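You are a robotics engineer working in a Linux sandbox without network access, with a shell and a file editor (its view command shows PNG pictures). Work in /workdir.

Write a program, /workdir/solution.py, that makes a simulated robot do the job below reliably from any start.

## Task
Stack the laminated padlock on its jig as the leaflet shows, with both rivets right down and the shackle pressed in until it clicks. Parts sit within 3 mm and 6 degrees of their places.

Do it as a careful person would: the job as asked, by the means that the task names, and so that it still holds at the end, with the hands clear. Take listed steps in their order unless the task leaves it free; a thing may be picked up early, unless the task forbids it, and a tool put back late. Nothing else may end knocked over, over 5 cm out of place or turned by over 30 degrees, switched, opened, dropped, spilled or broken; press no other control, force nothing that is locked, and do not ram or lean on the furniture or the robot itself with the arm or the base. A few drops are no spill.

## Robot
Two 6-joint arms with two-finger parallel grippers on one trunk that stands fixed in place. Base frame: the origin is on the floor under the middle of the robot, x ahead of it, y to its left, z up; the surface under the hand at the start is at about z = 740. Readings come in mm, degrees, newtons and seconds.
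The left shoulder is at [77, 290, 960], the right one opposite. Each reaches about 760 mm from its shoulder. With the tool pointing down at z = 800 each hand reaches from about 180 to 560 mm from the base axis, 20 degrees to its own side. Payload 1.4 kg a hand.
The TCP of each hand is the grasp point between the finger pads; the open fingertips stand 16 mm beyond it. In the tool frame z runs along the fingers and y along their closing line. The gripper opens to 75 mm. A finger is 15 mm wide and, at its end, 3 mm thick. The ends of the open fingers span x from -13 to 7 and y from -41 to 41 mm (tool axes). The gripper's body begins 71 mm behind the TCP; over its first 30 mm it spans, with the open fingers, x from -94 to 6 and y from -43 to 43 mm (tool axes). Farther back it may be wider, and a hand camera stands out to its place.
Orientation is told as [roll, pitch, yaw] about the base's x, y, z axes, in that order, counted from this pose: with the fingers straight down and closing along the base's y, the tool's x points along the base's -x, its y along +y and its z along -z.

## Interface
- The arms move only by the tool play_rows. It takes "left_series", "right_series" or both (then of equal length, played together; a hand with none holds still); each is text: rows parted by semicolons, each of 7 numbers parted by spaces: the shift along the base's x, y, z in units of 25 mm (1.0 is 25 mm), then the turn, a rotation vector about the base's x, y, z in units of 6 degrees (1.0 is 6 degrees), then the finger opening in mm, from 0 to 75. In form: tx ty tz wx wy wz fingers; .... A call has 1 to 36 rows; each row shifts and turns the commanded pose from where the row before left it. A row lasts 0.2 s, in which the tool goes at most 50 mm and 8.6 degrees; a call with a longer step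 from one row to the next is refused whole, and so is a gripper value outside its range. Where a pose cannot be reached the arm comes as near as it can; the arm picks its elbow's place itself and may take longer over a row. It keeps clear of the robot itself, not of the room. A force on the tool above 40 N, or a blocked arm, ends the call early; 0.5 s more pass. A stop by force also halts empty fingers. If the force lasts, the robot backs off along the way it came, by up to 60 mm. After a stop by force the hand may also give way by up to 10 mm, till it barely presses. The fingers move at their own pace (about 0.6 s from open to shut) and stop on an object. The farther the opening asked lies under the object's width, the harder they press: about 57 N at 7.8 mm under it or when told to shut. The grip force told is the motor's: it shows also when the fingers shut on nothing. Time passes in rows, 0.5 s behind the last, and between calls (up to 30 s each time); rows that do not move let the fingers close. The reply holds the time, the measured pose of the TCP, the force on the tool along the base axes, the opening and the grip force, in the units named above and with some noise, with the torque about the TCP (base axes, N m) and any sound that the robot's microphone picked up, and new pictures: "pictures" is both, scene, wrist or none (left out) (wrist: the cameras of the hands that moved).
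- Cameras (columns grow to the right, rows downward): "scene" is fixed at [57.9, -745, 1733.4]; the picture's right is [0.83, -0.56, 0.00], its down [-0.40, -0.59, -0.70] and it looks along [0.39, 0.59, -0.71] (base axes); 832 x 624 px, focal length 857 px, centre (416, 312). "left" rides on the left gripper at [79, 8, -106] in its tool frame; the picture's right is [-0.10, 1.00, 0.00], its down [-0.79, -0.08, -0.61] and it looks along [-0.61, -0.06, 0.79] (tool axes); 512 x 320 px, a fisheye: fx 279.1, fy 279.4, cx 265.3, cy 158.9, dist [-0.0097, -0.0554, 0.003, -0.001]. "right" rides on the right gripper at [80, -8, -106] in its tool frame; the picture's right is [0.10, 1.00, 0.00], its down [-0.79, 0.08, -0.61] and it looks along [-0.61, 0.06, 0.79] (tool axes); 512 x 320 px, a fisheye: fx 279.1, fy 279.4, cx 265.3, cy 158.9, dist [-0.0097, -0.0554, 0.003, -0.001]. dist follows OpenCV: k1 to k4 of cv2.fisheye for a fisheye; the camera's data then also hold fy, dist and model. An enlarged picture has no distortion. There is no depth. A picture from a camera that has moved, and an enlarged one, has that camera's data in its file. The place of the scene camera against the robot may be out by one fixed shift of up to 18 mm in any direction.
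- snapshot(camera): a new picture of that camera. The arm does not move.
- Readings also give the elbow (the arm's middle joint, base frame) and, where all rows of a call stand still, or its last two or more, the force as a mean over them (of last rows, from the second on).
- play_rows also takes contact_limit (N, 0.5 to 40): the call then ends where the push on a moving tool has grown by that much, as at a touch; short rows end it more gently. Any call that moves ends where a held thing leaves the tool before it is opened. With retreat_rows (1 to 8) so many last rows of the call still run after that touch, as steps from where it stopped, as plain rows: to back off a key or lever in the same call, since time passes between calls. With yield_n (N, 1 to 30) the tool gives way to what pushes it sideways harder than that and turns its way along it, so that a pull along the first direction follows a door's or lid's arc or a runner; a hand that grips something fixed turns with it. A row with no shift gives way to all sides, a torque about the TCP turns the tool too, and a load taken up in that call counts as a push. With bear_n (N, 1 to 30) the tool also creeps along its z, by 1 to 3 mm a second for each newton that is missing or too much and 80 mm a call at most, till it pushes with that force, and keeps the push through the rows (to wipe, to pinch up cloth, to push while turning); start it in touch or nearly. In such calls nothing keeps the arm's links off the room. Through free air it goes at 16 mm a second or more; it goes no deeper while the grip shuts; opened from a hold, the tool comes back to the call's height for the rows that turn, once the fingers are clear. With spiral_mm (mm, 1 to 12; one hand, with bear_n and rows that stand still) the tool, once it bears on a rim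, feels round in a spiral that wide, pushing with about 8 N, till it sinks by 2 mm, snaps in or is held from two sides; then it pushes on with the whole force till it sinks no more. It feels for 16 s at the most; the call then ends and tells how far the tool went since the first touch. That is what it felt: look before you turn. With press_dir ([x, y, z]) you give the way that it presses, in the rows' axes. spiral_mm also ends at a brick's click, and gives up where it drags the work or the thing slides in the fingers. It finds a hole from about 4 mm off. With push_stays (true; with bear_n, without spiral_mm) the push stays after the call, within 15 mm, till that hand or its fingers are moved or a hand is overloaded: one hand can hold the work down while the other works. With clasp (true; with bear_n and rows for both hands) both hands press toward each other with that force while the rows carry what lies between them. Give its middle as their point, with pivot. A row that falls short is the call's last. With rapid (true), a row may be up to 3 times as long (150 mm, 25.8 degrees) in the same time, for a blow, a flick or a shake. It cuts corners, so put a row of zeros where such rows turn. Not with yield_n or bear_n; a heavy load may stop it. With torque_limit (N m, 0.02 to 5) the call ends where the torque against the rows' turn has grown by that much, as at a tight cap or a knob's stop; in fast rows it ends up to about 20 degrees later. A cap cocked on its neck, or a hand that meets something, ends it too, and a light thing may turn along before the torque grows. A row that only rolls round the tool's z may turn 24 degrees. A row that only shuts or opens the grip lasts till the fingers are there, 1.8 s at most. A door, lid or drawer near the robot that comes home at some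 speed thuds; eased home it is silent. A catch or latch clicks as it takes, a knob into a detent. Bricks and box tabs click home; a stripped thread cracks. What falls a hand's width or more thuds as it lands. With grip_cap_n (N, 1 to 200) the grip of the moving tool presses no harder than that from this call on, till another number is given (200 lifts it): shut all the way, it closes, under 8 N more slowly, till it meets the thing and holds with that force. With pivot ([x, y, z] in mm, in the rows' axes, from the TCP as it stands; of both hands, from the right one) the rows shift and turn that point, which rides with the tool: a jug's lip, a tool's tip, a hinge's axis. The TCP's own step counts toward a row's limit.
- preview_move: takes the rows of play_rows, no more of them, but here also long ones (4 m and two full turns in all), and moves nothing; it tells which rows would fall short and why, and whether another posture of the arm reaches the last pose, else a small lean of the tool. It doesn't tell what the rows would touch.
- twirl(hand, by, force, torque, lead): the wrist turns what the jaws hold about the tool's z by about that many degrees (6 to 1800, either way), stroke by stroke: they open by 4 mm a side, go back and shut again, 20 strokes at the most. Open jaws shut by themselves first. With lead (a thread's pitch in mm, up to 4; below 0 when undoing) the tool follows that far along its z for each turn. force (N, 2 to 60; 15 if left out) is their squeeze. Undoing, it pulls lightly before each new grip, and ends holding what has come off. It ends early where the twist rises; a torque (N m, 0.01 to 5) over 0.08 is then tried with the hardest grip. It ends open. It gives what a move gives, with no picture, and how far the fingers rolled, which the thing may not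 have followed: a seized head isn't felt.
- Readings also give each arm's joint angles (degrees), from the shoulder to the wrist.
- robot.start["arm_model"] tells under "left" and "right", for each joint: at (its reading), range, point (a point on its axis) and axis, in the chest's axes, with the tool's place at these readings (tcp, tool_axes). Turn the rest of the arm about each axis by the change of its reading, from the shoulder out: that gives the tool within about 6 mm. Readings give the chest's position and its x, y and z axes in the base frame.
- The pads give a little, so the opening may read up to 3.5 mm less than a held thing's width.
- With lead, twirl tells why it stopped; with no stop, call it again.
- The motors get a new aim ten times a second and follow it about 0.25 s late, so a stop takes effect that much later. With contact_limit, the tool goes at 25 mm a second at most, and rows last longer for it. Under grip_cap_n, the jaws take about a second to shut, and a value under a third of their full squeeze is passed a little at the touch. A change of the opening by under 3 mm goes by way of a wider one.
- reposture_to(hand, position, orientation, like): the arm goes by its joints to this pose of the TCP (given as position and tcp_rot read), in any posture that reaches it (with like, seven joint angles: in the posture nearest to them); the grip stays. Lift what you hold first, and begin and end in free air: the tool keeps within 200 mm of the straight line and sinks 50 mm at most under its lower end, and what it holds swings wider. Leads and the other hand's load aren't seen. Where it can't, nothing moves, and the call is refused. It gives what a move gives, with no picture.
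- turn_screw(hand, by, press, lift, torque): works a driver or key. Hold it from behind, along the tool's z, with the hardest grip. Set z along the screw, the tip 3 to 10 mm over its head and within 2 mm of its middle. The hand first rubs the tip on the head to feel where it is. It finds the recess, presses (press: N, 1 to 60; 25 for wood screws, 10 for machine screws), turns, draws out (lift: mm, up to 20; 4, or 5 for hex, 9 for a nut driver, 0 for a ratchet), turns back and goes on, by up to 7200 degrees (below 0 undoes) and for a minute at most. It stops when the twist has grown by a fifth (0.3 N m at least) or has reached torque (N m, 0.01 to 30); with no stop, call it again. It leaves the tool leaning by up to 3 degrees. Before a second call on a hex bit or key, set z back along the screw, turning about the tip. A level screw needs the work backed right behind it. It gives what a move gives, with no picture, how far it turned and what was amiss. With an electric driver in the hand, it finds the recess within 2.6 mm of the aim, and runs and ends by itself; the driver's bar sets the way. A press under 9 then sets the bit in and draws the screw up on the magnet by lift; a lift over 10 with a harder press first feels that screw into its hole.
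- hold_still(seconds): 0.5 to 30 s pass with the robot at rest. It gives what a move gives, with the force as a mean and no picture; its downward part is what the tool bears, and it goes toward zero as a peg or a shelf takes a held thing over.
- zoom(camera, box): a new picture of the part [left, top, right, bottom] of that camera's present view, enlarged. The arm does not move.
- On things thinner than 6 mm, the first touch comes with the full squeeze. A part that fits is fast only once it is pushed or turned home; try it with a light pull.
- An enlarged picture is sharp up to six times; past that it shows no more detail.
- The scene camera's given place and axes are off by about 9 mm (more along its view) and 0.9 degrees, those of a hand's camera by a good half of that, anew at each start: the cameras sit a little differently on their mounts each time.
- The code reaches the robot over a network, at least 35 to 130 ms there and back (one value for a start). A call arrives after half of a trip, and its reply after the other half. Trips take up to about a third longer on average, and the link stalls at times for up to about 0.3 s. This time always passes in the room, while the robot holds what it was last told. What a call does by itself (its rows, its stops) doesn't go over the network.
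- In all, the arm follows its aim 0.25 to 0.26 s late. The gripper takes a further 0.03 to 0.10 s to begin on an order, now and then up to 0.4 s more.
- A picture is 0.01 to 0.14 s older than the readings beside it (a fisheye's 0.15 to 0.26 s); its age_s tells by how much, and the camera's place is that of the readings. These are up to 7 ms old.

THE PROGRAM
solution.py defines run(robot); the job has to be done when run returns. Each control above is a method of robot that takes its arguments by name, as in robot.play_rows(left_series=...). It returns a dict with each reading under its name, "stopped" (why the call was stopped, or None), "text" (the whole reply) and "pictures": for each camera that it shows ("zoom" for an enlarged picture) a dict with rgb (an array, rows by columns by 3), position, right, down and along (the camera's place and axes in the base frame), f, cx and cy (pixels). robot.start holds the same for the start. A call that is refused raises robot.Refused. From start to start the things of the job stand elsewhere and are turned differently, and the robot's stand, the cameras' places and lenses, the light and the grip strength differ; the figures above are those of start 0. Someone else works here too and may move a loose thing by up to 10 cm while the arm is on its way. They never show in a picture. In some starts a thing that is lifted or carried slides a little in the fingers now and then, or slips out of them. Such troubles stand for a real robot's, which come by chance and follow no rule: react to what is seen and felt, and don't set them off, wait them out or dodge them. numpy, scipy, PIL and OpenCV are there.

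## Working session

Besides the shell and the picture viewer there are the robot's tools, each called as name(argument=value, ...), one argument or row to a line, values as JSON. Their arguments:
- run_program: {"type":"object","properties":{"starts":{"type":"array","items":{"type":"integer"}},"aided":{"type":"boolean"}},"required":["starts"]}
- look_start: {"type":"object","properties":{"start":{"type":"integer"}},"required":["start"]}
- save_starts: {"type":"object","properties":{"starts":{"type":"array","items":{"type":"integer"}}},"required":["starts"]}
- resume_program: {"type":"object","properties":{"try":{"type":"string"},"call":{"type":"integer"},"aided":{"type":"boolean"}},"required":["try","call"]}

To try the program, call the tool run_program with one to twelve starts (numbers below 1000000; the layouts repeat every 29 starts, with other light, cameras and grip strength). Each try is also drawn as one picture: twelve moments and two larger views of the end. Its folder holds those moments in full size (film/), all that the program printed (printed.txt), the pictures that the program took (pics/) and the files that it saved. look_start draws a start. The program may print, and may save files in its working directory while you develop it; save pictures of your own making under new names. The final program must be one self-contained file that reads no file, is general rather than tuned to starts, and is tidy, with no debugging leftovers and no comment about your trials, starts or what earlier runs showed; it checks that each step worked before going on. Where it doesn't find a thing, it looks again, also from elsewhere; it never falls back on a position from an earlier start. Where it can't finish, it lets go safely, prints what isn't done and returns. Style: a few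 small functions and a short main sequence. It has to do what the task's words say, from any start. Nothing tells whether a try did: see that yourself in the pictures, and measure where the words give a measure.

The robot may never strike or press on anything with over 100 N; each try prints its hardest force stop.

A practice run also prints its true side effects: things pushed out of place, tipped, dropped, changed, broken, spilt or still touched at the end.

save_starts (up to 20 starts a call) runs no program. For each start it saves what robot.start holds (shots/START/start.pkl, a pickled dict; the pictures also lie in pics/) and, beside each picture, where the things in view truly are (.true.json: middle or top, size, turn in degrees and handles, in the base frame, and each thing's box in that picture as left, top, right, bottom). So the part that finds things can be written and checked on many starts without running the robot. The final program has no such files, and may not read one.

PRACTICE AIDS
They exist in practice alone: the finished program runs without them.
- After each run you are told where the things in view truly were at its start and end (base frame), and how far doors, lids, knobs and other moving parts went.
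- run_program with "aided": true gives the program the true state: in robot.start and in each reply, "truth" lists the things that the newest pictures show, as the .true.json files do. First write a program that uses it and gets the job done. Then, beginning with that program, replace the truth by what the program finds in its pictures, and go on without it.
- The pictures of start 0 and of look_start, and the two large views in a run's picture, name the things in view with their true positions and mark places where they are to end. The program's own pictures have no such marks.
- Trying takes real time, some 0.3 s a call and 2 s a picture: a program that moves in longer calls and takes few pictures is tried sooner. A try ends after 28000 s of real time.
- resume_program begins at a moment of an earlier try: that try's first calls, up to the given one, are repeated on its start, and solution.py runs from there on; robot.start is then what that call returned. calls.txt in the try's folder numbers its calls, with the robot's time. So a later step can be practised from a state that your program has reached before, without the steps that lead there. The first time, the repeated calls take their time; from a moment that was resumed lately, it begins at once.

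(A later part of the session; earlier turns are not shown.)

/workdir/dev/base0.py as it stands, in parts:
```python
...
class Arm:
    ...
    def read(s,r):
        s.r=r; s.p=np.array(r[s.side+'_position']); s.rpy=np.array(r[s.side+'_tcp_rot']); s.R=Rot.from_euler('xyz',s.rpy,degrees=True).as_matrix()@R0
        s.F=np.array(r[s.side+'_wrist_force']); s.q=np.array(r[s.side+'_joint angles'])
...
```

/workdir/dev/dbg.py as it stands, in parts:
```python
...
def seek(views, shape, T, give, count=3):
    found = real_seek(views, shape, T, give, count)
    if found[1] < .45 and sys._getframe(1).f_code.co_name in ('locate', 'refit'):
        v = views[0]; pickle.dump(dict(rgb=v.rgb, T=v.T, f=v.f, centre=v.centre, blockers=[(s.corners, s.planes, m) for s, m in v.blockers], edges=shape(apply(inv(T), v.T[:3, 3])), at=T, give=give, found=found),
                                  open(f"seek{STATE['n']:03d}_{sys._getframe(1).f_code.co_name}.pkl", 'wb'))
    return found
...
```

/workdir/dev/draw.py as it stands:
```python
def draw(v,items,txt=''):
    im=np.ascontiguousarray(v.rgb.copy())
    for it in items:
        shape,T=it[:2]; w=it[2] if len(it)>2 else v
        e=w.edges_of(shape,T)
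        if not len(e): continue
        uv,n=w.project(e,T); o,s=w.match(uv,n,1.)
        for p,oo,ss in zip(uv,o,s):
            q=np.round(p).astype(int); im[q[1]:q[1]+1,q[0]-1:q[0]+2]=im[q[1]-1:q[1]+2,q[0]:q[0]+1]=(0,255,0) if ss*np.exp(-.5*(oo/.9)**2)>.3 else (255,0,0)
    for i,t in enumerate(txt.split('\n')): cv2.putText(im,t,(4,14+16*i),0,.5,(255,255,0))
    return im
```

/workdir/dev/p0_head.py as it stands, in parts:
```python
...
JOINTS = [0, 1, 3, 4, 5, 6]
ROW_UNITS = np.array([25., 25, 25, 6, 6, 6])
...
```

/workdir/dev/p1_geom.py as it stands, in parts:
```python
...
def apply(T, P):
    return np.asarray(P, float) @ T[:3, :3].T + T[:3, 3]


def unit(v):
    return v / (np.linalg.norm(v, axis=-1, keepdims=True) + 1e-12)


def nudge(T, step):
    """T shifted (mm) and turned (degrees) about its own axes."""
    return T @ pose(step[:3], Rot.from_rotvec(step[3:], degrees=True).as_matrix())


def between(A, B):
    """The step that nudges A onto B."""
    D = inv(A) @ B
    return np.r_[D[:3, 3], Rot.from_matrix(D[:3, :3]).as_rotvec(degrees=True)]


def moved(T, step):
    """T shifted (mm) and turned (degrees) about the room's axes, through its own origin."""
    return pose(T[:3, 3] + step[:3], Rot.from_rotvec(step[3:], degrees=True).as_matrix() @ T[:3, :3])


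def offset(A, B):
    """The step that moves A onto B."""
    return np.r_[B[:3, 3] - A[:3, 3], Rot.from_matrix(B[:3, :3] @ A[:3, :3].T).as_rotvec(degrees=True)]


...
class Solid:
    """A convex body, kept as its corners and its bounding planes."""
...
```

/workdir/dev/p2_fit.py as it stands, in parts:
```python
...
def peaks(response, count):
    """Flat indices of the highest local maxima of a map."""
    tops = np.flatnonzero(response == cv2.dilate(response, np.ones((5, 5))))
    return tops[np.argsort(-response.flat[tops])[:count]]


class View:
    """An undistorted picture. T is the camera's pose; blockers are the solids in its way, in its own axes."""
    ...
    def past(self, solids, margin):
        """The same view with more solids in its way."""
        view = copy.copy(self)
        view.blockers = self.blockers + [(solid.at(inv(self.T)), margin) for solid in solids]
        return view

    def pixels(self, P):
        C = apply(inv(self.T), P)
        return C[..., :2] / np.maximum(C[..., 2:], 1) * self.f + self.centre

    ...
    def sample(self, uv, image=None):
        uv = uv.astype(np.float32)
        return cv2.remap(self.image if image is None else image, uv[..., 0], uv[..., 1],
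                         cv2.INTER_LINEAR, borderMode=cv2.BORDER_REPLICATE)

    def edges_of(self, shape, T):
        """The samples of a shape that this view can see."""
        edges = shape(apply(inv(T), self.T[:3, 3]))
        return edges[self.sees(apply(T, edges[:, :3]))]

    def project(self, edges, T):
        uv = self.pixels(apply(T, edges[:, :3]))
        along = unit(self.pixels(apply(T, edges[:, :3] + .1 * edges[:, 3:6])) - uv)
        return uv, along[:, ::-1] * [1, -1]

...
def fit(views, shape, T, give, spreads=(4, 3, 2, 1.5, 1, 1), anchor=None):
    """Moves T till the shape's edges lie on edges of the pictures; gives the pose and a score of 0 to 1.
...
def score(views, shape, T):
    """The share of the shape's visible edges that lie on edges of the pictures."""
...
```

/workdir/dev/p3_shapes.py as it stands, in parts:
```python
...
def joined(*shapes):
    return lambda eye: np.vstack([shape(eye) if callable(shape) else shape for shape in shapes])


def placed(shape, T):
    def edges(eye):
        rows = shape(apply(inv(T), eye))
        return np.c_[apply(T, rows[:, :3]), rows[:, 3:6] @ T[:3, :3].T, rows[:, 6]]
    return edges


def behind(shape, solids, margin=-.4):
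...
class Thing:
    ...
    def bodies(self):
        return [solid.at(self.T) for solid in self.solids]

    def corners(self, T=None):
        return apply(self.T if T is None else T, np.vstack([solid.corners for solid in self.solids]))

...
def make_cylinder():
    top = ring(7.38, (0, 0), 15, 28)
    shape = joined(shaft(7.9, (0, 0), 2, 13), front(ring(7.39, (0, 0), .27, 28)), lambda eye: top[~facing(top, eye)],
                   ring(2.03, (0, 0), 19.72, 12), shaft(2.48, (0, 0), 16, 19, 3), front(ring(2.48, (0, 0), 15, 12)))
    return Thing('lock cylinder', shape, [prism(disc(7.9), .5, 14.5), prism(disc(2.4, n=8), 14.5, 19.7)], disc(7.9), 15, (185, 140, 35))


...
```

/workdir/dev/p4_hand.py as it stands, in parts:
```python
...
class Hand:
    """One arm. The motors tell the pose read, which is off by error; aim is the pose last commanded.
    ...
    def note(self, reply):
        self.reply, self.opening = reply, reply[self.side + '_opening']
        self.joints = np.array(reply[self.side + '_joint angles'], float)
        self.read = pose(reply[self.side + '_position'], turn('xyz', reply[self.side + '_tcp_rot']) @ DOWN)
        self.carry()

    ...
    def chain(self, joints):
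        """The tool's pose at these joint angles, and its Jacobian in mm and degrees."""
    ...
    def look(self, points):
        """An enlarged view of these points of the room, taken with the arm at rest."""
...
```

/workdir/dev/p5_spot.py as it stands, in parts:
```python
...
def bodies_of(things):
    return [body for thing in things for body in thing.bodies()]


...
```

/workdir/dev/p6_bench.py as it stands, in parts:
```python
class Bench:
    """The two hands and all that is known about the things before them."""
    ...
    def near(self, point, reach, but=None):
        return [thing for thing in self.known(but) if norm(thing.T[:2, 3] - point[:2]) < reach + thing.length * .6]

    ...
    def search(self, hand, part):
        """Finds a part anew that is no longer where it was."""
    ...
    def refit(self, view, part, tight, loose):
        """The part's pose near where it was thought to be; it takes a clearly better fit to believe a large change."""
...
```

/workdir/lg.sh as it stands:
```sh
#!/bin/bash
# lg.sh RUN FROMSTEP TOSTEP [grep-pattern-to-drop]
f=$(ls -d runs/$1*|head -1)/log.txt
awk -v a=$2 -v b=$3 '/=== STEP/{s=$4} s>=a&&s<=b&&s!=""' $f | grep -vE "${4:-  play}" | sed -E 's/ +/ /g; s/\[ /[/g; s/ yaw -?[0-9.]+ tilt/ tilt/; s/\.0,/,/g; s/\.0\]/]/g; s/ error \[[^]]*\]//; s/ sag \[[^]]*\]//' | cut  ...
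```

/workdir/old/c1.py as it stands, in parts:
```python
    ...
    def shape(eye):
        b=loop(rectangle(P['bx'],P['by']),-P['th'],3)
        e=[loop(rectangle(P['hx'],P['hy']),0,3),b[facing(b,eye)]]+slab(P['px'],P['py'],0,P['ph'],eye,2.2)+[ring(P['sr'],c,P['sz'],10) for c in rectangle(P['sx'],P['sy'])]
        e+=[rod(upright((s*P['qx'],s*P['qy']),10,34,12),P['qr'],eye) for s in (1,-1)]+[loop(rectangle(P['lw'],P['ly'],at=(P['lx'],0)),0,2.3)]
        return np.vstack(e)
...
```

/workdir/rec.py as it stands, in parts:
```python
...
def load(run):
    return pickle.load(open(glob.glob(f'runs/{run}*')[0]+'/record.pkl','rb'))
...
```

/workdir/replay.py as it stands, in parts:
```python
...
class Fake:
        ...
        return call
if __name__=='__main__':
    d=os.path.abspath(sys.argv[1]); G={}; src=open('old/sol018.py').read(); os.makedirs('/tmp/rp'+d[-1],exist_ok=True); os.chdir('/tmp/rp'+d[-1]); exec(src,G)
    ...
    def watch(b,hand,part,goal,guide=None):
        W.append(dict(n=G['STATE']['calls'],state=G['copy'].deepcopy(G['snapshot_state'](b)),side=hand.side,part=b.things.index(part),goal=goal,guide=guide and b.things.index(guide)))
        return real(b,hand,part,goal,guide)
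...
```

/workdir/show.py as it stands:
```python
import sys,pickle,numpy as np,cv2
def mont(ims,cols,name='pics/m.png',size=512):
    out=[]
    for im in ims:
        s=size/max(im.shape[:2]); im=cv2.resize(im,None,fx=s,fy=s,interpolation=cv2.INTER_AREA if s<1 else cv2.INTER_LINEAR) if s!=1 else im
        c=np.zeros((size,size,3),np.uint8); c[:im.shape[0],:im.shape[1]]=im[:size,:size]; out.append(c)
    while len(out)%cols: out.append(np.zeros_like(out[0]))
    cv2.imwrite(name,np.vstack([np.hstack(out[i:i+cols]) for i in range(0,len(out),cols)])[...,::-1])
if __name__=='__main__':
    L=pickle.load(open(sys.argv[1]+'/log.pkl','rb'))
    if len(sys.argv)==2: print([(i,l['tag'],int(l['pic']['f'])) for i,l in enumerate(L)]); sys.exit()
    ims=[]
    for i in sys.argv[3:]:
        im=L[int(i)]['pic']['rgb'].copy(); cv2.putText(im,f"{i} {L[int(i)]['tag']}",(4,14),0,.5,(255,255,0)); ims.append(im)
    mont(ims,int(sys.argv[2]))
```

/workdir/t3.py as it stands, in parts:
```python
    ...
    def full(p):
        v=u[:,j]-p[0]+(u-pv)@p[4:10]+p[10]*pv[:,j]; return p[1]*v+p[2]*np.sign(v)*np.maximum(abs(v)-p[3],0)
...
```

View /workdir/pics/m.png

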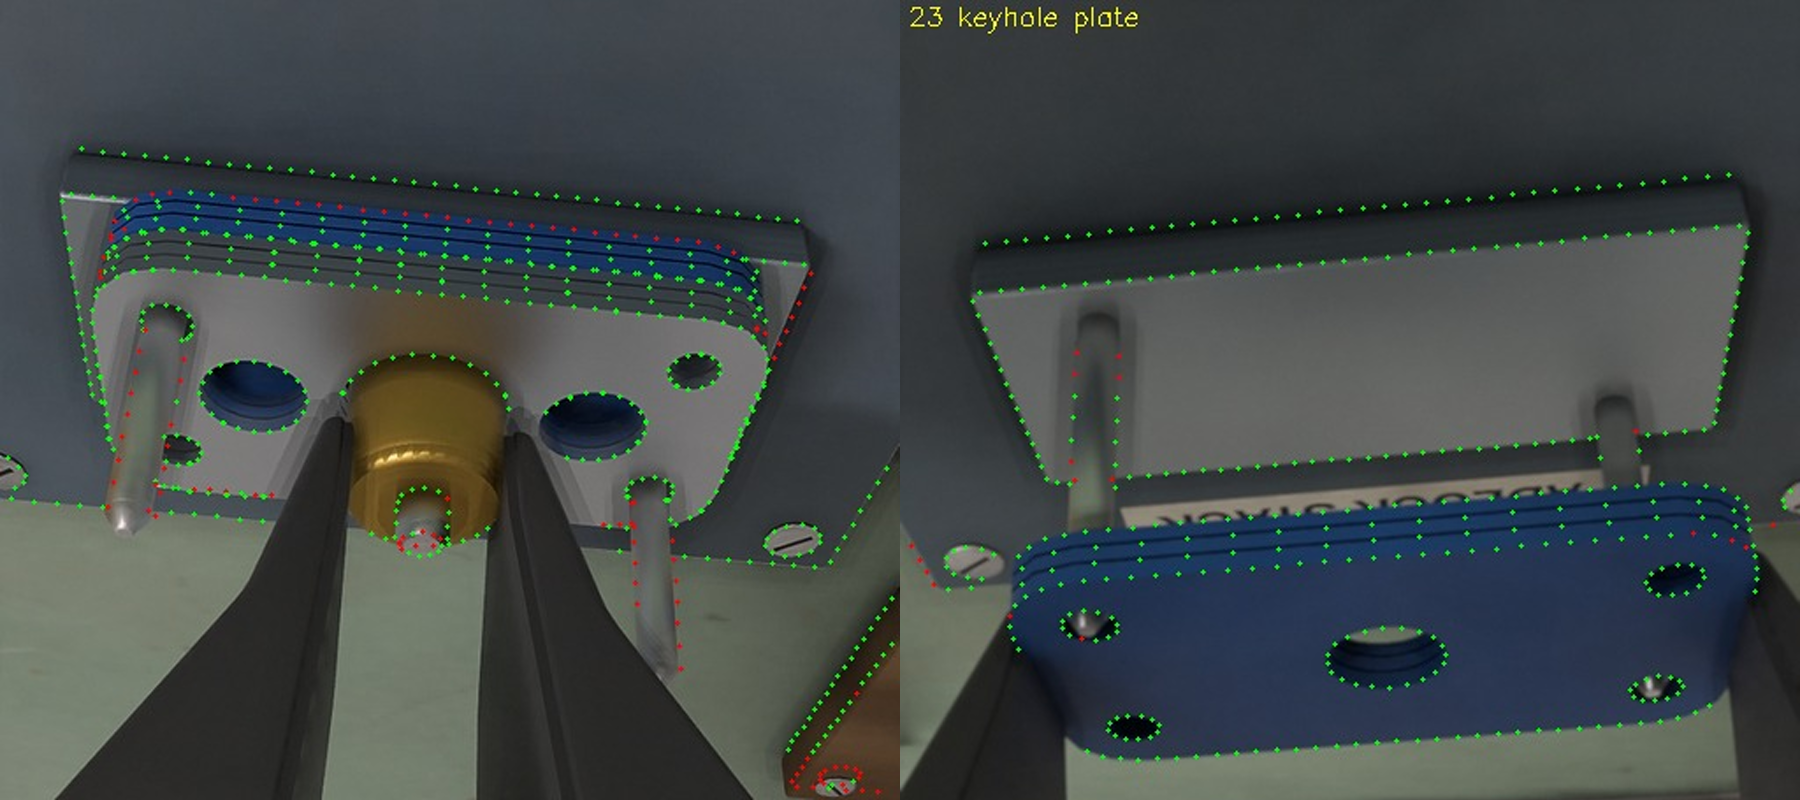

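```bash
cd /workdir && cat > lib.py <<'EOF'
import pickle,sys,time,glob,os
for f in ('p0_head','p1_geom','p2_fit','p3_shapes','p4_hand','p5_spot','p6_bench','p7_work'): exec(open(f'dev/{f}.py').read())
from show import mont
from replay import Fake,picture
np.set_printoptions(precision=2,suppress=True,linewidth=200)
exec(open('dev/draw.py').read())
LOG=[False]; DRAWN=[]; SHOWN=[]
def log(*a):
    if LOG[0]: print(*a)
def show(view,items,title,*more):
    log('PIC',title,*more); SHOWN.append((view,list(items),title)); del SHOWN[:-30]
def truth(*a): return ''
def sound(r): return ''
FAKES={}
def restore(run,w):
    d=glob.glob(f'runs/{run}*')[0]
    if d not in FAKES: f=Fake(d); FAKES[d]=(f,Bench(f))
    f,b=FAKES[d]; f.n=w['n']; s=copy.deepcopy(w['state'])
    for t,T in zip(b.things,s['things']): t.T=T
    for h,dd in zip((b.left,b.right),s['hands']):
        h.__dict__.update(dd); h.part=None if dd['part'] is None else b.things[dd['part']]
    return b,getattr(b,w['side']),b.things[w['part']],f
def watches(run):
    return pickle.load(open(glob.glob(f'runs/{run}*')[0]+'/watch.pkl','rb'))
def true_things(f):
    tr=f.R[f.n-1][2].get('truth') or []
    return tr['things'] if isinstance(tr,dict) else tr
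EOF
cat > t5.py <<'EOF'
exec(open('lib.py').read())
# build registration cases: view (in tool axes), old edges, new edges, best pose
def shapes(b,things):
    stack=[p for p in b.plates if p in things and norm(p.T[:2,3]-b.jig.T[:2,3])<5]
    out=[]
    for t in things:
        if t in stack:
            if t is stack[-1]: out.append(placed(lambda eye,t=t:(lambda e:e[e[:,2]>4.9])(t.shape(eye)),t.T))
        else: out.append(placed(t.shape,t.T))
    return behind(joined(*out),bodies_of(things))
rng=np.random.default_rng(0); cases=[]
for s in sys.argv[1]:
    run=f'018_start{s}'
    for i,w in enumerate(watches(run)):
        b,h,part,f=restore(run,w)
        far=norm(offset(h.located_at,h.read)[:3])>60
        if not (far or i%6==0): continue
        view=h.look(part.corners()); things=b.near(w['goal'][:3,3],70,h.part); tool=h.T
        edges=placed(shapes(b,things),inv(tool))(apply(inv(tool),view.T[:3,3]))
        v=view.past(h.part.bodies(),1.5) if h.part else view
        give=np.array([7,7,7,2,2,2.]) if far else np.array([3,3,3,1,1,1.]); sh=lambda eye:edges
        res=[seek([v],sh,nudge(tool,rng.normal(size=6)*give*.7*(k>0)),give,2) for k in range(8)]
        res.sort(key=lambda r:-r[1]); T,q=res[0]; P=apply(inv(tool),w['goal'][:3,3])
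        others=[r[1] for r in res if norm(apply(r[0],P)-apply(T,P))>1]
        cases.append(dict(run=run,i=i,rgb=v.rgb,T=v.T,f=v.f,centre=v.centre,blockers=[(a.corners,a.planes,m) for a,m in v.blockers],edges=edges,prior=tool,best=T,q=q,P=P,far=far,second=max(others+[0]),jig=b.jig in things and norm(w['goal'][:2,3]-b.jig.T[:2,3])<40,name=part.name))
pickle.dump(cases,open(f'/tmp/cases{sys.argv[1]}.pkl','wb'))
EOF
export OMP_NUM_THREADS=1; time (python t5.py 025 & python t5.py 147; wait); python - <<'EOF'
import pickle,numpy as np
C=pickle.load(open('/tmp/cases025.pkl','rb'))+pickle.load(open('/tmp/cases147.pkl','rb'))
for j in (0,1):
    q=np.array([(c['q'],c['second']) for c in C if c['jig']==j]); print(j,len(q),np.percentile(q[:,0],[0,5,25,50,90]).round(2),'margin',np.percentile(q[:,0]-q[:,1],[0,5,25,50]).round(2), 'second max',np.percentile(q[:,1],[50,90,100]).round(2))
print([(c['run'][-1],c['i'],c['name'][:5],round(c['q'],2),round(c['second'],2)) for c in C if c['q']<.5 or c['q']-c['second']<.06])
EOF
```

```text
0 85 [0.56 0.63 0.71 0.76 0.85] margin [0.01 0.26 0.42 0.63] second max [0.   0.43 0.7 ]
1 122 [0.47 0.58 0.65 0.69 0.76] margin [0.01 0.05 0.23 0.63] second max [0.   0.55 0.66]
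[('0', 89, 'rivet', np.float64(0.72), np.float64(0.7)), ('0', 102, 'rivet', np.float64(0.58), np.float64(0.53)), ('0', 107, 'rivet', np.float64(0.61), np.float64(0.56)), ('0', 116, 'shack', np.float64(0.55), np.float64(0.54)), ('0', 120, 'shack', np.float64(0.47), np.float64(0.43)), ('2', 38, 'core ', np.float64(0.64), np.float64(0.62)), ('2', 76, 'rivet', np.float64(0.71), np.float64(0.66)), ('1', 61, 'locki', np.float64(0.64), np.float64(0.64)), ('4', 16, 'lock ', np.float64(0.72), np.float64(0.67)), ('4', 36, 'core ', np.float64(0.56), np.float64(0.55)), ('4', 83, 'rivet', np.float64(0.68), np.float64(0.65)), ('4', 101, 'shack', np.float64(0.56), np.float64(0.52))]
real	0m57.477s
user	1m51.179s
sys	0m1.456s
```

```bash
cd /workdir && cat > t6.py <<'EOF'
exec(open('lib.py').read())
C=pickle.load(open('/tmp/cases025.pkl','rb'))+pickle.load(open('/tmp/cases147.pkl','rb'))
def mk(c):
    T=c['T']; v=View(dict(rgb=c['rgb'],position=T[:3,3],right=T[:3,0],down=T[:3,1],along=T[:3,2],f=c['f'],cx=c['centre'][0]+.5,cy=c['centre'][1]+.5))
    v.blockers=[(Solid(a,p),m) for a,p,m in c['blockers']]; return v,(lambda eye:c['edges'])
def guesses3(view, shape, T, give, count, dog=0., nz=7):
    edges = view.edges_of(shape, T)
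    if len(edges) < 10:
        return []
    edges = edges[::len(edges) // 250 + 1]
    uv, normal = view.project(edges, T)
    grain = np.c_[normal[:, 0] ** 2 - normal[:, 1] ** 2, 2 * normal.prod(1)] * edges[:, 6:]
    flow = np.array([100 * (view.pixels(apply(nudge(T, step / 100), edges[:, :3])) - uv).ravel() for step in np.diag(give)])
    modes, sizes, _ = np.linalg.svd(flow, full_matrices=False)
    sizes, found = sizes / len(uv) ** .5, [k * modes[:, 2] for k in np.linspace(-2.4, 2.4, nz)]
    for k, n, keep in ((0, 41, 2), (2, 11, 1)):
        grid = np.stack(np.meshgrid(*[np.linspace(-2.6, 2.6, n) * (1 if k == 0 else s) for s in ((1, 1) if k == 0 else (.25, 1))]), -1).reshape(-1, 2) @ modes[:, k:k + 2].T
        sig = np.clip(max(2.6 * sizes[0] / 41, .3 * sizes[2], .6 * sizes[3]) if k == 0 else .5 * sizes[4], 1.5, 7)
        blurred = cv2.GaussianBlur(view.grain, (0, 0), sig) - dog * cv2.GaussianBlur(view.grain, (0, 0), 3 * sig)
        starts, found, best = found, [], []
        for steps in (start + grid for start in starts):
            response = (view.sample(uv + (steps @ flow).reshape(len(steps), -1, 2), blurred) * grain).sum((1, 2))
            response = (response * np.exp(-.02 * (steps ** 2).sum(1))).reshape(n, n); p = peaks(response, keep)
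            found += list(steps[p]); best += list(response.flat[p])
    out = []
    for i in np.argsort(best)[::-1]:
        if all(norm((found[i] - o) @ flow) / len(uv) ** .5 > 3 for o in out): out.append(found[i])
    return [nudge(T, step * give) for step in out[:count]]
old=guesses
def trial(name,g,count,sigma,doubt):
    global guesses; guesses=g; rng=np.random.default_rng(1); bad=[]; t=time.process_time()
    for n,c in enumerate(C):
        v,sh=mk(c); T0=nudge(c['best'],np.clip(rng.normal(size=6),-2.2,2.2)*sigma*np.array([1,1,1,.2,.2,.2]))
        T,q=seek([v],sh,T0,doubt*np.array([1,1,1,.3,.3,.3]),count); d=norm(apply(T,c['P'])-apply(c['best'],c['P']))
        if d>1 and q<c['q']-.01: bad.append((n,round(d,1),round(q,2)))
    print(name,count,sigma,doubt,'bad',len(bad),'of',len(C),'cpu %.2f'%((time.process_time()-t)/len(C)),'undetected',[(a,float(b),float(q)) for a,b,q in bad if q>.5][:8],flush=True)
if __name__=='__main__':
  if sys.argv[1]=='a':
    trial('old',old,3,6,7); trial('g3',guesses3,4,6,7)
  else:
    trial('g3dog',lambda *a:guesses3(*a,dog=1.),4,6,7); trial('g3dog.6',lambda *a:guesses3(*a,dog=.6),4,6,7)
EOF
export OMP_NUM_THREADS=1; time (python t6.py a & python t6.py b; wait)
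```

```text
old 3 6 7 bad 22 of 207 cpu 0.12 undetected [(34, 2.9, 0.55), (41, 1.4, 0.53), (72, 4.2, 0.55), (77, 5.1, 0.53), (85, 1.6, 0.52), (130, 3.9, 0.55), (142, 4.6, 0.54), (177, 3.0, 0.65)]
g3dog 4 6 7 bad 5 of 207 cpu 0.18 undetected [(72, 1.9, 0.59), (130, 1.6, 0.58), (177, 3.0, 0.65)]
g3 4 6 7 bad 6 of 207 cpu 0.18 undetected [(72, 1.9, 0.59), (130, 1.6, 0.58), (177, 3.0, 0.65)]
g3dog.6 4 6 7 bad 5 of 207 cpu 0.17 undetected [(72, 1.9, 0.59), (130, 1.6, 0.58), (177, 3.0, 0.65)]
real	1m13.628s
user	2m12.193s
sys	0m3.552s
```

```bash
cd /workdir && cat > t7.py <<'EOF'
sys_argv=__import__('sys').argv; __name__='x'; exec(open('t6.py').read())
guesses=lambda *a:guesses3(*a,dog=.6); rng=np.random.default_rng(1); ims=[]
for n,c in enumerate(C):
    T0=nudge(c['best'],np.clip(rng.normal(size=6),-2.2,2.2)*6*np.array([1,1,1,.2,.2,.2]))
    if n in (72,130,177):
        v,sh=mk(c); T,q=seek([v],sh,T0,7*np.array([1,1,1,.3,.3,.3]),4)
        print(n,c['name'],c['jig'],'%.2f %.2f'%(c['q'],q),between(c['best'],T),between(c['best'],T0)); ims+=[draw(v,[(sh,c['best'])],'best'),draw(v,[(sh,T)],'got')]
mont(ims[::2]+ims[1::2],3,size=560)
EOF
python t7.py
```

```text
72 rivet True 0.68 0.59 [ 1.95 -0.91 -2.24 -0.51 -0.79  0.24] [10.46  1.06 -1.16 -0.81  0.7   0.06]
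130 shackle plate True 0.69 0.58 [-0.91 -0.27 -1.35  0.07  1.28  0.01] [-1.61  8.91 -1.8   0.88 -0.81 -1.11]
177 rivet True 0.68 0.65 [-1.38  1.45  3.02  0.9   0.26 -0.05] [-9.41  1.14  8.17  2.26  0.61  1.06]
```

View /workdir/pics/m.png

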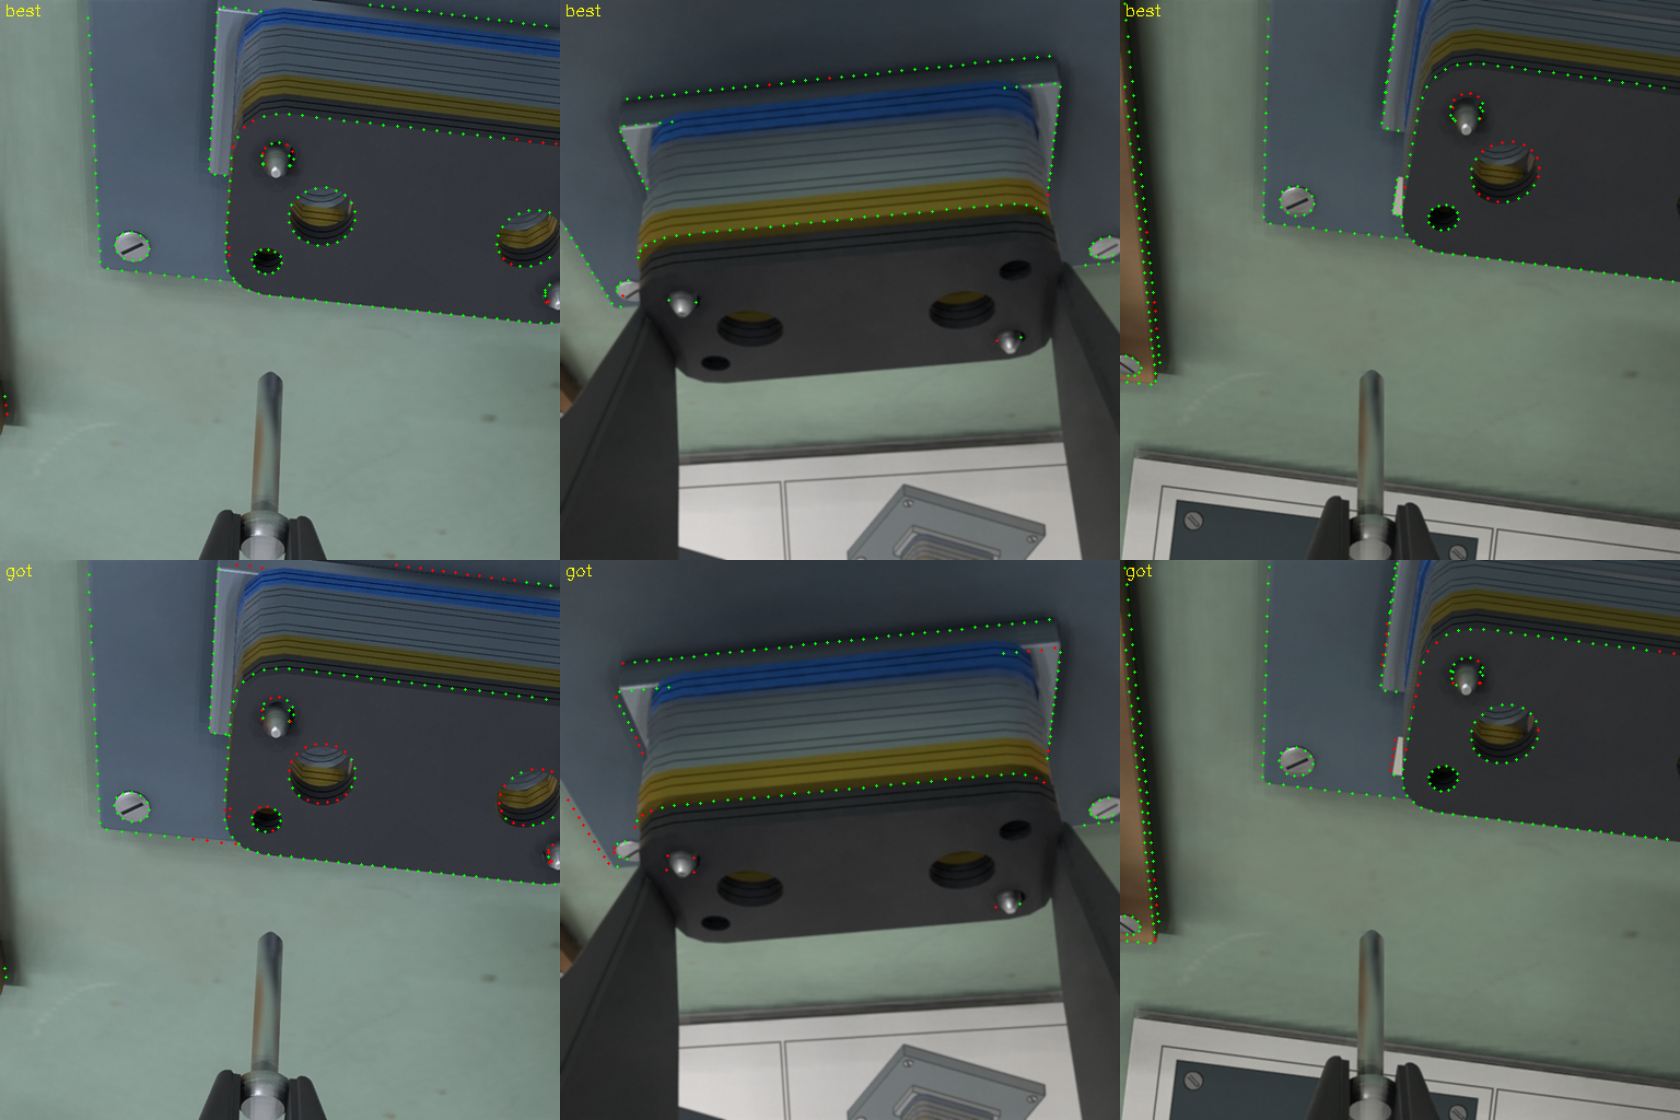

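```bash
cd /workdir && cat > jd.py <<'EOF'
exec(open('lib.py').read())
def series(run):
    d=glob.glob(f'runs/{run}*')[0]; f=Fake(d); out={}
    for side in ('left','right'):
        h=Hand(f,side); aim=h.read; rows=[]; q0=h.joints[JOINTS].copy()
        for n,(nm,k,r) in enumerate(f.R,1):
            if nm=='zoom': continue
            played=side+'_series' in k
            if played:
                if 'bear_n' in k: break
                for row in k[side+'_series'].split(';'): aim=moved(aim,np.array(row.split()[:6],float)*ROW_UNITS)
            h.note(r)
            if played and r['stopped']: break
            q=h.joints.copy(); T0=h.chain(q)[0]; goal=moved(T0,offset(h.read,aim))
            for _ in range(3):
                T,J=h.chain(q); q[JOINTS]+=np.linalg.solve(J,offset(T,goal))
            rows.append(dict(n=n,played=played,rows=len(k[side+'_series'].split(';')) if played else 0,q=h.joints[JOINTS].copy(),qc=q[JOINTS],read=h.read,aim=aim,t=r['t'],F=np.array(r[side+'_wrist_force']),open=h.opening,J=J))
        out[side]=rows
    return out
if __name__=='__main__':
    S=series(sys.argv[1])[sys.argv[2]]; a,b=int(sys.argv[3]),int(sys.argv[4]); np.set_printoptions(precision=1,sign=' ',floatmode='fixed')
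    for p,r in zip(S,S[1:]):
        if a<=r['n']<=b: print(r['n'],r['rows'],'dcmd',(r['qc']-p['qc'])[1:4],'dq',(r['q']-p['q'])[1:4],'lag',(r['qc']-r['q'])[:],'daimz %.1f dz %.1f'%(r['aim'][2,3]-p['aim'][2,3],r['read'][2,3]-p['read'][2,3]))
EOF
python jd.py 018_start0 left 29 58
```

```text
29 9 dcmd [ 23.2 -58.4  37.4] dq [ 24.4 -59.5  37.6] lag [ 0.2 -0.6  0.8 -0.2  0.6  0.4] daimz 59.4 dz 54.1
31 0 dcmd [-0.0  0.1 -0.1] dq [ 0.0  0.0  0.0] lag [ 0.2 -0.6  0.9 -0.3  0.6  0.4] daimz 0.0 dz 0.1
33 0 dcmd [-0.0  0.1 -0.1] dq [ 0.0  0.0  0.0] lag [ 0.2 -0.6  1.0 -0.3  0.6  0.4] daimz 0.0 dz 0.1
35 0 dcmd [-0.0 -0.0 -0.0] dq [ 0.0 -0.1  0.0] lag [ 0.2 -0.7  1.1 -0.3  0.6  0.4] daimz 0.0 dz 0.0
36 3 dcmd [-3.2  7.6 -5.9] dq [-2.4  8.6 -5.9] lag [ 0.4 -1.5  0.1 -0.3  0.5  0.4] daimz -3.9 dz -17.3
38 1 dcmd [-0.3  1.2 -1.5] dq [-0.1  0.2 -1.1] lag [ 0.3 -1.7  1.0 -0.8  0.8  0.5] daimz -1.6 dz 0.9
39 1 dcmd [-0.4  1.2 -0.9] dq [-0.8  2.2 -1.4] lag [ 0.2 -1.3 -0.0 -0.3  0.4  0.4] daimz -1.6 dz -2.7
41 0 dcmd [ 0.0 -0.1  0.0] dq [ 0.0  0.0  0.0] lag [ 0.2 -1.3 -0.1 -0.3  0.4  0.4] daimz 0.0 dz -0.1
43 0 dcmd [-0.0  0.1 -0.0] dq [ 0.0  0.0  0.0] lag [ 0.2 -1.3 -0.0 -0.3  0.4  0.4] daimz 0.0 dz 0.1
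45 0 dcmd [ 0.0  0.0  0.0] dq [ 0.0  0.0  0.0] lag [ 0.2 -1.3 -0.0 -0.3  0.4  0.4] daimz 0.0 dz 0.0
46 1 dcmd [ 0.6 -0.4 -0.2] dq [ 0.1  0.2 -0.5] lag [ 0.1 -0.8 -0.6  0.1  0.3  0.4] daimz -3.0 dz -1.0
47 1 dcmd [ 0.1  0.5 -0.7] dq [ 0.0  0.0 -0.4] lag [ 0.1 -0.7 -0.1 -0.2  0.4  0.3] daimz -3.0 dz 0.6
49 0 dcmd [-0.1  0.0 -0.0] dq [-0.1  0.0  0.0] lag [ 0.1 -0.7 -0.1 -0.3  0.4  0.3] daimz 0.0 dz 0.1
51 0 dcmd [ 0.0  0.0  0.0] dq [ 0.0  0.0  0.0] lag [ 0.1 -0.7 -0.1 -0.3  0.4  0.3] daimz 0.0 dz 0.0
53 0 dcmd [ 0.0  0.0  0.0] dq [ 0.0  0.0  0.0] lag [ 0.1 -0.7 -0.1 -0.3  0.4  0.3] daimz 0.0 dz 0.0
54 1 dcmd [-0.3  1.4 -1.0] dq [ 0.0  1.1 -0.9] lag [ 0.0 -0.9  0.1 -0.4  0.2  0.3] daimz -3.0 dz -4.4
55 7 dcmd [ 3.0  1.2 -2.1] dq [ 1.3  1.5 -2.5] lag [ 0.0  0.7 -0.2  0.1 -0.3  0.1] daimz -32.6 dz -17.7
56 4 dcmd [ 0.9  1.3 -2.3] dq [ 1.3  0.4 -1.6] lag [ 0.1  0.3  0.7 -0.7 -0.1  0.0] daimz -13.5 dz -13.5
57 3 dcmd [ 0.0 -0.1  0.0] dq [ 0.0  0.0  0.0] lag [ 0.0  0.3  0.6 -0.6 -0.1  0.0] daimz 0.0 dz -0.1
58 6 dcmd [-2.4 -3.8  5.2] dq [-1.3 -2.7  4.3] lag [ 0.1 -0.8 -0.5  0.3  0.1  0.1] daimz 38.4 dz 22.7
```

```bash
cd /workdir && python - <<'EOF'
exec(open('lib.py').read())
for s in (0,1):
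  d=f'runs/018_start{s}'; f=Fake(d); H={k:Hand(f,k) for k in ('left','right')}; out=[]
  for n,(nm,k,r) in enumerate(f.R,1):
    if nm!='zoom':
        for h in H.values(): h.note(r)
        last=nm
    elif n>2:
        h=H[k['camera']]; import json; j=json.load(open(f'{d}/pics/{f.idx[n]:03d}_zoom.json'))
        out.append((h.side,last,apply(inv(h.read),j['position'])-h.mount[:3,3]))
  for side in H:
    for last in ('play_rows','hold_still'):
        a=np.array([o[2] for o in out if o[:2]==(side,last)])
        if len(a): print(s,side,last,len(a),'median',np.median(a,0),'std',a.std(0),'p90',np.percentile(norm(a-np.median(a,0),axis=1),[50,90,100]))
print(H['left'].mount[:3,3],f.start['left_position'],f.start['left_tcp_rot'])
EOF
```

```text
0 left play_rows 70 median [-0.36  0.07 -1.01] std [0.23 0.22 0.23] p90 [0.29 0.63 0.97]
0 left hold_still 88 median [-0.43  0.05 -1.11] std [0.15 0.2  0.15] p90 [0.27 0.42 0.48]
0 right play_rows 59 median [-0.02  0.35 -0.08] std [0.17 0.19 0.16] p90 [0.27 0.42 0.65]
1 left play_rows 62 median [0.1  0.3  0.42] std [0.25 0.19 0.2 ] p90 [0.29 0.49 1.06]
1 left hold_still 1 median [0.4  0.29 0.36] std [0. 0. 0.] p90 [0. 0. 0.]
1 right play_rows 100 median [ 0.3  -0.13  0.24] std [0.15 0.21 0.15] p90 [0.26 0.44 0.7 ]
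[  78.3     8.5  -106.66] [255.1, 101.9, 1017.8] [0.0, -0.7, 0.0]
```

```bash
cd /workdir && ./lg.sh 018_start1 8 8 'creep|play|guide|refit|locate|settle' | grep -E "PIC|feed" | sed -n '4,22p' | cut -c1-125; python - <<'EOF'
exec(open('lib.py').read())
ims=[]
for run,name,pt in (('018_start1','rivet',(0,0,4)),('018_start4','rivet',(0,0,4)),('018_start4','shackle',(0,17,4)),('018_start4','lock cylinder',(0,0,10))):
    for w in watches(run):
        b,h,part,f=restore(run,w)
        if h.part and part.name==name and part.T[2,3]<820:
            v=h.look(part.corners()); T=b.refit(v,part,[.7,.3,.7,.5,1.2,.4],[3,1,3,2,8,1.5]); T=part.T if T is None else T
            c=v.pixels(apply(T,[pt]))[0].astype(int); r=40 if name!='lock cylinder' else 90
            im=cv2.resize(np.pad(v.rgb,((99,99),(99,99),(0,0)))[c[1]-r+99:c[1]+r+99,c[0]-r+99:c[0]+r+99],(480,480),interpolation=cv2.INTER_CUBIC)
            E=v.edges_of(part.shape,T); at=np.array([pt[0],pt[1],0.])
            for P,col in ((E[:,:3],(0,255,0)),(np.array([at,at+[0,0,1],at+[0,0,2]]),(255,0,0))):
                for p in (v.pixels(apply(T,P))-c+r+.5)*240/r-.5: cv2.circle(im,tuple(p.round().astype(int)),2,col,-1)
            ims.append(im); break
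mont(ims,4,size=480)
EOF
```

```text
[318] PIC 102 rivet at [0.01 -0.00 0.00 -0.03 -0.00 0.00] TRUE [476, -255, 765] tilt 0 z [748, 782]
[321] PIC 103 rivet at [3.08 -8.33 51.25 1.56 1.27 0.05] TRUE [501, -30, 824] tilt 2 z [807, 841]
[322] feed 0 gap 9.8 [-0.92 3.28 -39.77 -0.17 -0.16 0.07] lag [1.79 -0.89 6.95]
[323] feed 1 gap 2.0 [2.39 2.43 -32.05 0.65 -0.68 -0.10] lag [-0.39 -1.74 2.48]
[325] PIC 104 rivet at [0.67 0.22 30.49 0.01 0.00 -0.22] TRUE [499, -22, 803] tilt 1 z [786, 820]
[325] feed 2 gap 0.5 [-0.64 -0.18 -30.49 -0.01 -0.00 0.11] lag [0.59 -0.98 2.12]
[326] feed 3 gap 0.9 [-1.10 -0.66 -30.89 -0.00 0.10 0.11] lag [1.76 -0.28 5.52]
[328] PIC 105 rivet at [1.00 0.64 30.41 -0.10 -0.34 -0.18] TRUE [499, -21, 803] tilt 1 z [786, 820]
[328] feed 4 gap 0.4 [-1.00 -0.60 -30.41 0.11 0.34 0.10] lag [3.17 0.21 8.23]
[329] feed 5 gap 0.8 [-1.13 -0.66 -30.83 0.03 0.74 0.07] lag [4.20 0.93 11.62]
[331] PIC 106 rivet at [0.99 0.60 30.43 -0.00 -0.99 -0.13] TRUE [499, -21, 803] tilt 2 z [786, 820]
[331] feed 6 gap 0.4 [-0.99 -0.56 -30.43 0.04 0.99 0.08] lag [5.12 1.46 11.85]
[332] feed 7 gap 0.6 [-1.17 -1.06 -30.62 -0.05 1.10 0.04] lag [6.42 2.56 12.03]
[334] PIC 107 rivet at [1.05 0.68 30.40 0.33 -1.43 -0.05] TRUE [499, -21, 803] tilt 2 z [786, 820]
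[334] feed 8 gap 0.4 [-1.07 -0.63 -30.40 -0.28 1.44 0.03] lag [6.83 3.20 11.67]
[335] feed 9 gap 0.8 [-1.64 -0.57 -30.77 -0.36 1.64 -0.01] lag [8.53 3.84 12.03]
[337] PIC 108 rivet at [1.09 0.75 30.36 0.89 -2.04 0.02] TRUE [499, -21, 803] tilt 3 z [786, 820]
[337] feed 10 gap 0.4 [-1.11 -0.69 -30.36 -0.81 2.07 -0.05] lag [9.21 4.20 11.52]
[338] feed 11 gap 0.9 [-1.21 -0.76 -30.89 -0.99 2.28 -0.03] lag [10.41 4.92 12.03]
```

View /workdir/pics/m.png

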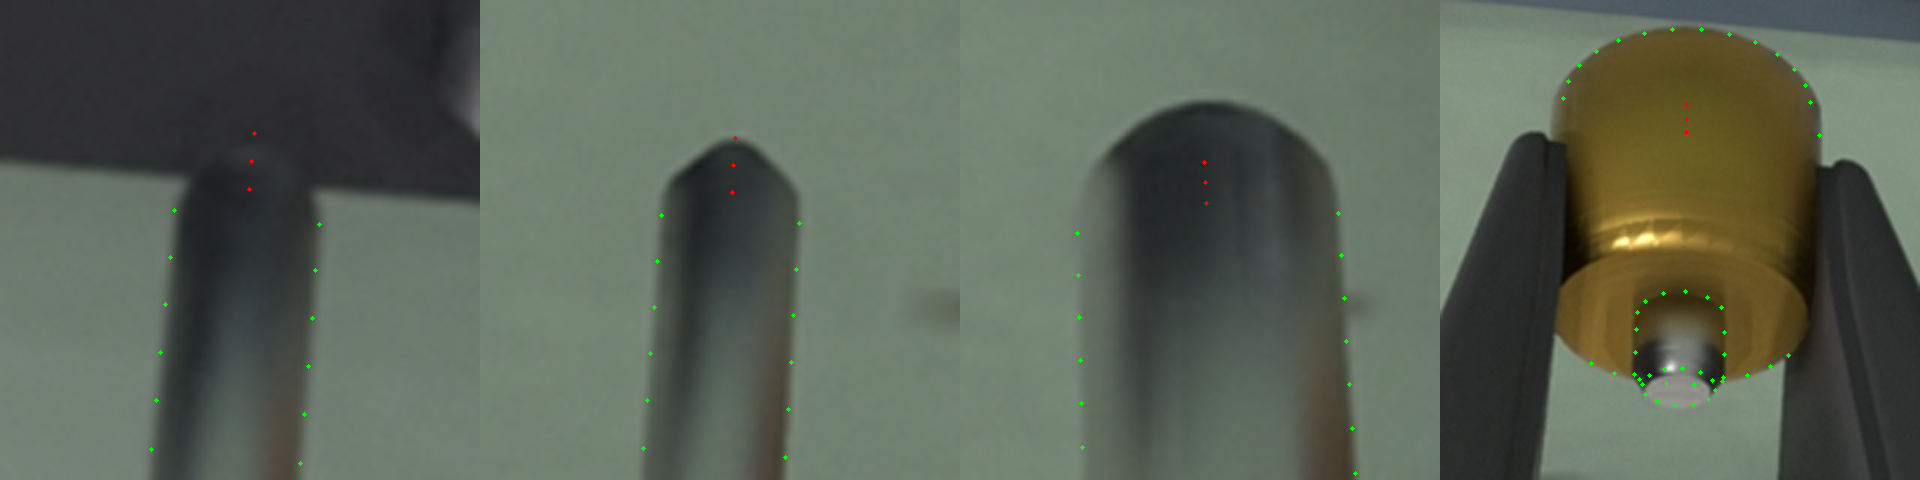

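```bash
cd /workdir && cat > fs.py <<'EOF'
import re,sys,glob,collections,numpy as np
ok=collections.defaultdict(list); bad=collections.defaultdict(list); kind='ppCpppBpRRS'
for d in sorted(glob.glob(f'runs/{sys.argv[1]}*')):
    k=None; seq=[]
    def flush():
        if seq:
            t=[s for s in seq if s[0]<1.2]
            if t: (ok if seq[-1][0]<-1.9 else bad)[kind[k]].append('%d(%.1f,%.1f)'%(len(t),t[0][1],t[0][2]))
            seq.clear()
    for l in open(d+'/log.txt'):
        m=re.search(r'=== STEP (\d+)',l)
        if m: flush(); k=int(m[1])
        m=re.search(r' feed (\d+) gap (\S+) \[(.*?)\]',l)
        if m:
            if m[1]=='0': flush()
            seq.append((float(m[2]),*map(float,m[3].split()[:2])))
    flush()
for k in 'pCBRS': print(k,'ok',' '.join(ok[k]) if len(sys.argv)>2 else (len(ok[k]),sorted(int(s.split('(')[0]) for s in ok[k])),'\n  bad',' '.join(bad[k]))
EOF
python fs.py 018; cat > t8.py <<'EOF'
exec(open('lib.py').read())
def lathe(profile, at=(0, 0), weight=1.):
    r, z, slope = np.array(profile, float).T
    def edges(eye):
        to = eye[:2] - at
        cosine = np.tile((r - np.tan(np.radians(slope)) * (eye[2] - z)) / norm(to), 2)
        angle = np.arctan2(to[1], to[0]) + np.repeat([1, -1], len(r)) * np.arccos(np.clip(cosine, -1, 1))
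        out = np.c_[np.cos(angle), np.sin(angle)]
        P = np.c_[out * np.tile(r, 2)[:, None] + at, np.tile(z, 2)]
        along = unit(np.cross(np.c_[out, np.tile(np.tan(np.radians(slope)), 2)], eye - P))
        return np.c_[P, along, np.full(len(P), weight)][np.abs(cosine) < 1]
    return edges
def taper(r0,r1,h):
    s=-np.degrees(np.arctan2(r1-r0,h))
    return [(r0,0,a) for a in np.linspace(-65,s,6)]+[(r0+(r1-r0)*t,h*t,s) for t in (.25,.5,.75)]+[(r1,h,a) for a in np.linspace(s,0,4)]
cases={'rivet':[],'shackle':[]}
for s in '0124':
    run=f'018_start{s}'; seen=set()
    for w in watches(run):
        b,h,part,f=restore(run,w)
        if h.part and part.name in cases and id(part) not in seen:
            seen.add(id(part)); cases[part.name].append((h.look(part.corners()),part.T.copy(),part.shape))
for name,R,ats,rs,hs in (('rivet',1.92,[(0,0)],(.1,.3,.5,.8),(1.5,2,2.5,3)),('shackle',4.71,[(0,17),(0,-17)],(2.7,3.1,3.5,3.9),(1,1.5,2,2.5))):
    for r0 in rs:
        row=[]
        for hh in hs:
            tips=joined(*[lathe(taper(r0,R,hh),np.array(a)) for a in ats]); q=[];d=[]
            for v,T,sh in cases[name]:
                T1,_=fit([v],joined(sh,tips),T,[.7,.3,.7,.5,2,.4]); q.append(score([v],tips,T1)*(1+8/len(v.edges_of(tips,T1)))); d.append(between(T,T1)[4])
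            row.append('%.2f (%.1f±%.1f)'%(np.mean(q),np.mean(d),np.std(d)))
        print(name,r0,row)
EOF
python t8.py
```

```text
p ok (32, [1, 1, 1, 2, 2, 2, 2, 2, 2, 2, 2, 3, 3, 3, 3, 3, 3, 3, 3, 3, 3, 3, 3, 4, 4, 4, 4, 4, 4, 6, 6, 10]) 
  bad 11(1.1,-0.7) 11(0.4,-2.0) 11(-3.6,-0.7) 11(0.3,-2.6)
C ok (6, [2, 2, 3, 3, 4, 4]) 
  bad 2(2.1,0.1) 11(0.9,-0.8) 10(-1.8,-0.7)
B ok (4, [3, 4, 4, 6]) 
  bad 
R ok (8, [2, 2, 3, 3, 3, 3, 4, 11]) 
  bad 11(-0.6,-0.2) 11(-0.1,2.4) 11(0.8,1.2) 11(-0.5,1.0) 11(-1.4,0.9) 11(1.9,-1.0)
S ok (4, [2, 2, 4, 5]) 
  bad 11(-1.9,-1.1)
rivet 0.1 ['0.32 (-0.1±0.6)', '0.59 (0.1±0.3)', '0.63 (0.3±0.3)', '0.48 (0.4±0.6)']
rivet 0.3 ['0.31 (-0.1±0.6)', '0.61 (-0.1±0.3)', '0.61 (0.2±0.3)', '0.45 (0.1±0.6)']
rivet 0.5 ['0.42 (-0.3±0.4)', '0.65 (-0.3±0.3)', '0.56 (-0.0±0.4)', '0.43 (0.1±0.5)']
rivet 0.8 ['0.61 (-0.6±0.5)', '0.61 (-0.4±0.4)', '0.46 (-0.2±0.5)', '0.40 (0.0±0.6)']
shackle 2.7 ['0.23 (0.3±0.6)', '0.28 (0.5±0.6)', '0.29 (0.5±0.7)', '0.33 (1.0±0.5)']
shackle 3.1 ['0.23 (0.3±0.7)', '0.24 (0.4±0.6)', '0.37 (0.6±0.2)', '0.40 (1.0±0.1)']
shackle 3.5 ['0.25 (0.2±0.8)', '0.37 (0.4±0.2)', '0.41 (0.4±0.1)', '0.34 (0.7±0.1)']
shackle 3.9 ['0.36 (0.1±0.4)', '0.37 (-0.0±0.3)', '0.34 (0.3±0.2)', '0.30 (0.3±0.3)']
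```

```bash
cd /workdir && cat > jd2.py <<'EOF'
__name__='x'; exec(open('jd.py').read()); np.set_printoptions(precision=2,sign=' ',floatmode='fixed')
for side in ('left','right'):
  for s in '012457':
    S=series(f'018_start{s}')[side]; P=[(p,r) for p,r in zip(S,S[1:]) if r['played'] and r['rows']>=4 and abs(r['F'][2])<2.5]
    dq=np.array([r['q']-p['q'] for p,r in P]); lag=np.array([r['qc']-r['q'] for p,r in P])
    P=[(p,r) for p,r in zip(S,S[1:]) if r['played'] and abs(r['F'][2])<2.5]
    dq=np.array([r['q']-p['q'] for p,r in P]); lag=np.array([r['qc']-r['q'] for p,r in P])
    m=lambda f,sg:np.array([f(lag[(sg*dq[:,j]>.3)&(sg*dq[:,j]<6),j]) if ((sg*dq[:,j]>.3)&(sg*dq[:,j]<6)).sum()>2 else np.nan for j in range(6)])
    print(side[0],s,'sag',(m(np.median,1)+m(np.median,-1))/2,'fric',(m(np.median,1)-m(np.median,-1))/2,'sd',((m(np.std,1)+m(np.std,-1))/2)[:4])
EOF
python jd2.py
```

```text
l 0 sag [  nan -0.24  0.36 -0.50 -0.04  0.02] fric [  nan  0.95  0.24  0.17  0.23  0.16] sd [  nan  0.55  0.80  0.73]
l 1 sag [ 0.09 -0.09  0.25 -0.21  0.11 -0.11] fric [ 0.19  0.65  0.08  0.03  0.36  0.19] sd [ 0.03  0.40  0.60  0.38]
l 2 sag [  nan -0.16  0.98 -0.92  0.18   nan] fric [  nan  0.76  0.05 -0.02  0.35   nan] sd [  nan  0.63  1.14  0.79]
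l 4 sag [  nan -0.42  0.39 -0.27  0.20  0.04] fric [  nan  0.93 -0.02  0.08  0.28  0.37] sd [  nan  0.31  0.60  0.52]
l 5 sag [  nan  0.29 -0.22  0.07  0.08  0.15] fric [  nan  0.53  0.34  0.27  0.27  0.17] sd [  nan  0.43  0.69  0.54]
l 7 sag [  nan -0.13  0.37 -0.59 -0.01  0.09] fric [  nan  0.60  0.21  0.22  0.30  0.12] sd [  nan  0.55  0.59  0.42]
r 0 sag [ 0.01  0.28 -0.71  0.24  0.07  0.13] fric [ 0.17  0.82  0.39  0.16  0.28  0.34] sd [ 0.13  0.60  0.57  0.37]
r 1 sag [ 0.01 -0.01  0.26 -0.30  0.10 -0.21] fric [ 0.20  0.75  0.15  0.28  0.22  0.21] sd [ 0.15  0.52  0.57  0.36]
r 2 sag [  nan -0.34  0.76 -0.47  0.10  0.05] fric [  nan  0.73  0.22  0.12  0.23  0.14] sd [  nan  0.35  0.60  0.68]
r 4 sag [-0.11  0.50 -0.76  0.28 -0.10 -0.10] fric [ 0.11  0.74  0.14  0.20  0.35  0.23] sd [ 0.09  0.65  0.53  0.32]
r 5 sag [  nan   nan -0.00   nan   nan   nan] fric [  nan   nan  0.46   nan   nan   nan] sd [  nan   nan  0.32   nan]
r 7 sag [  nan   nan -0.53   nan -0.01   nan] fric [  nan   nan  0.63   nan  0.30   nan] sd [  nan   nan  0.52   nan]
```

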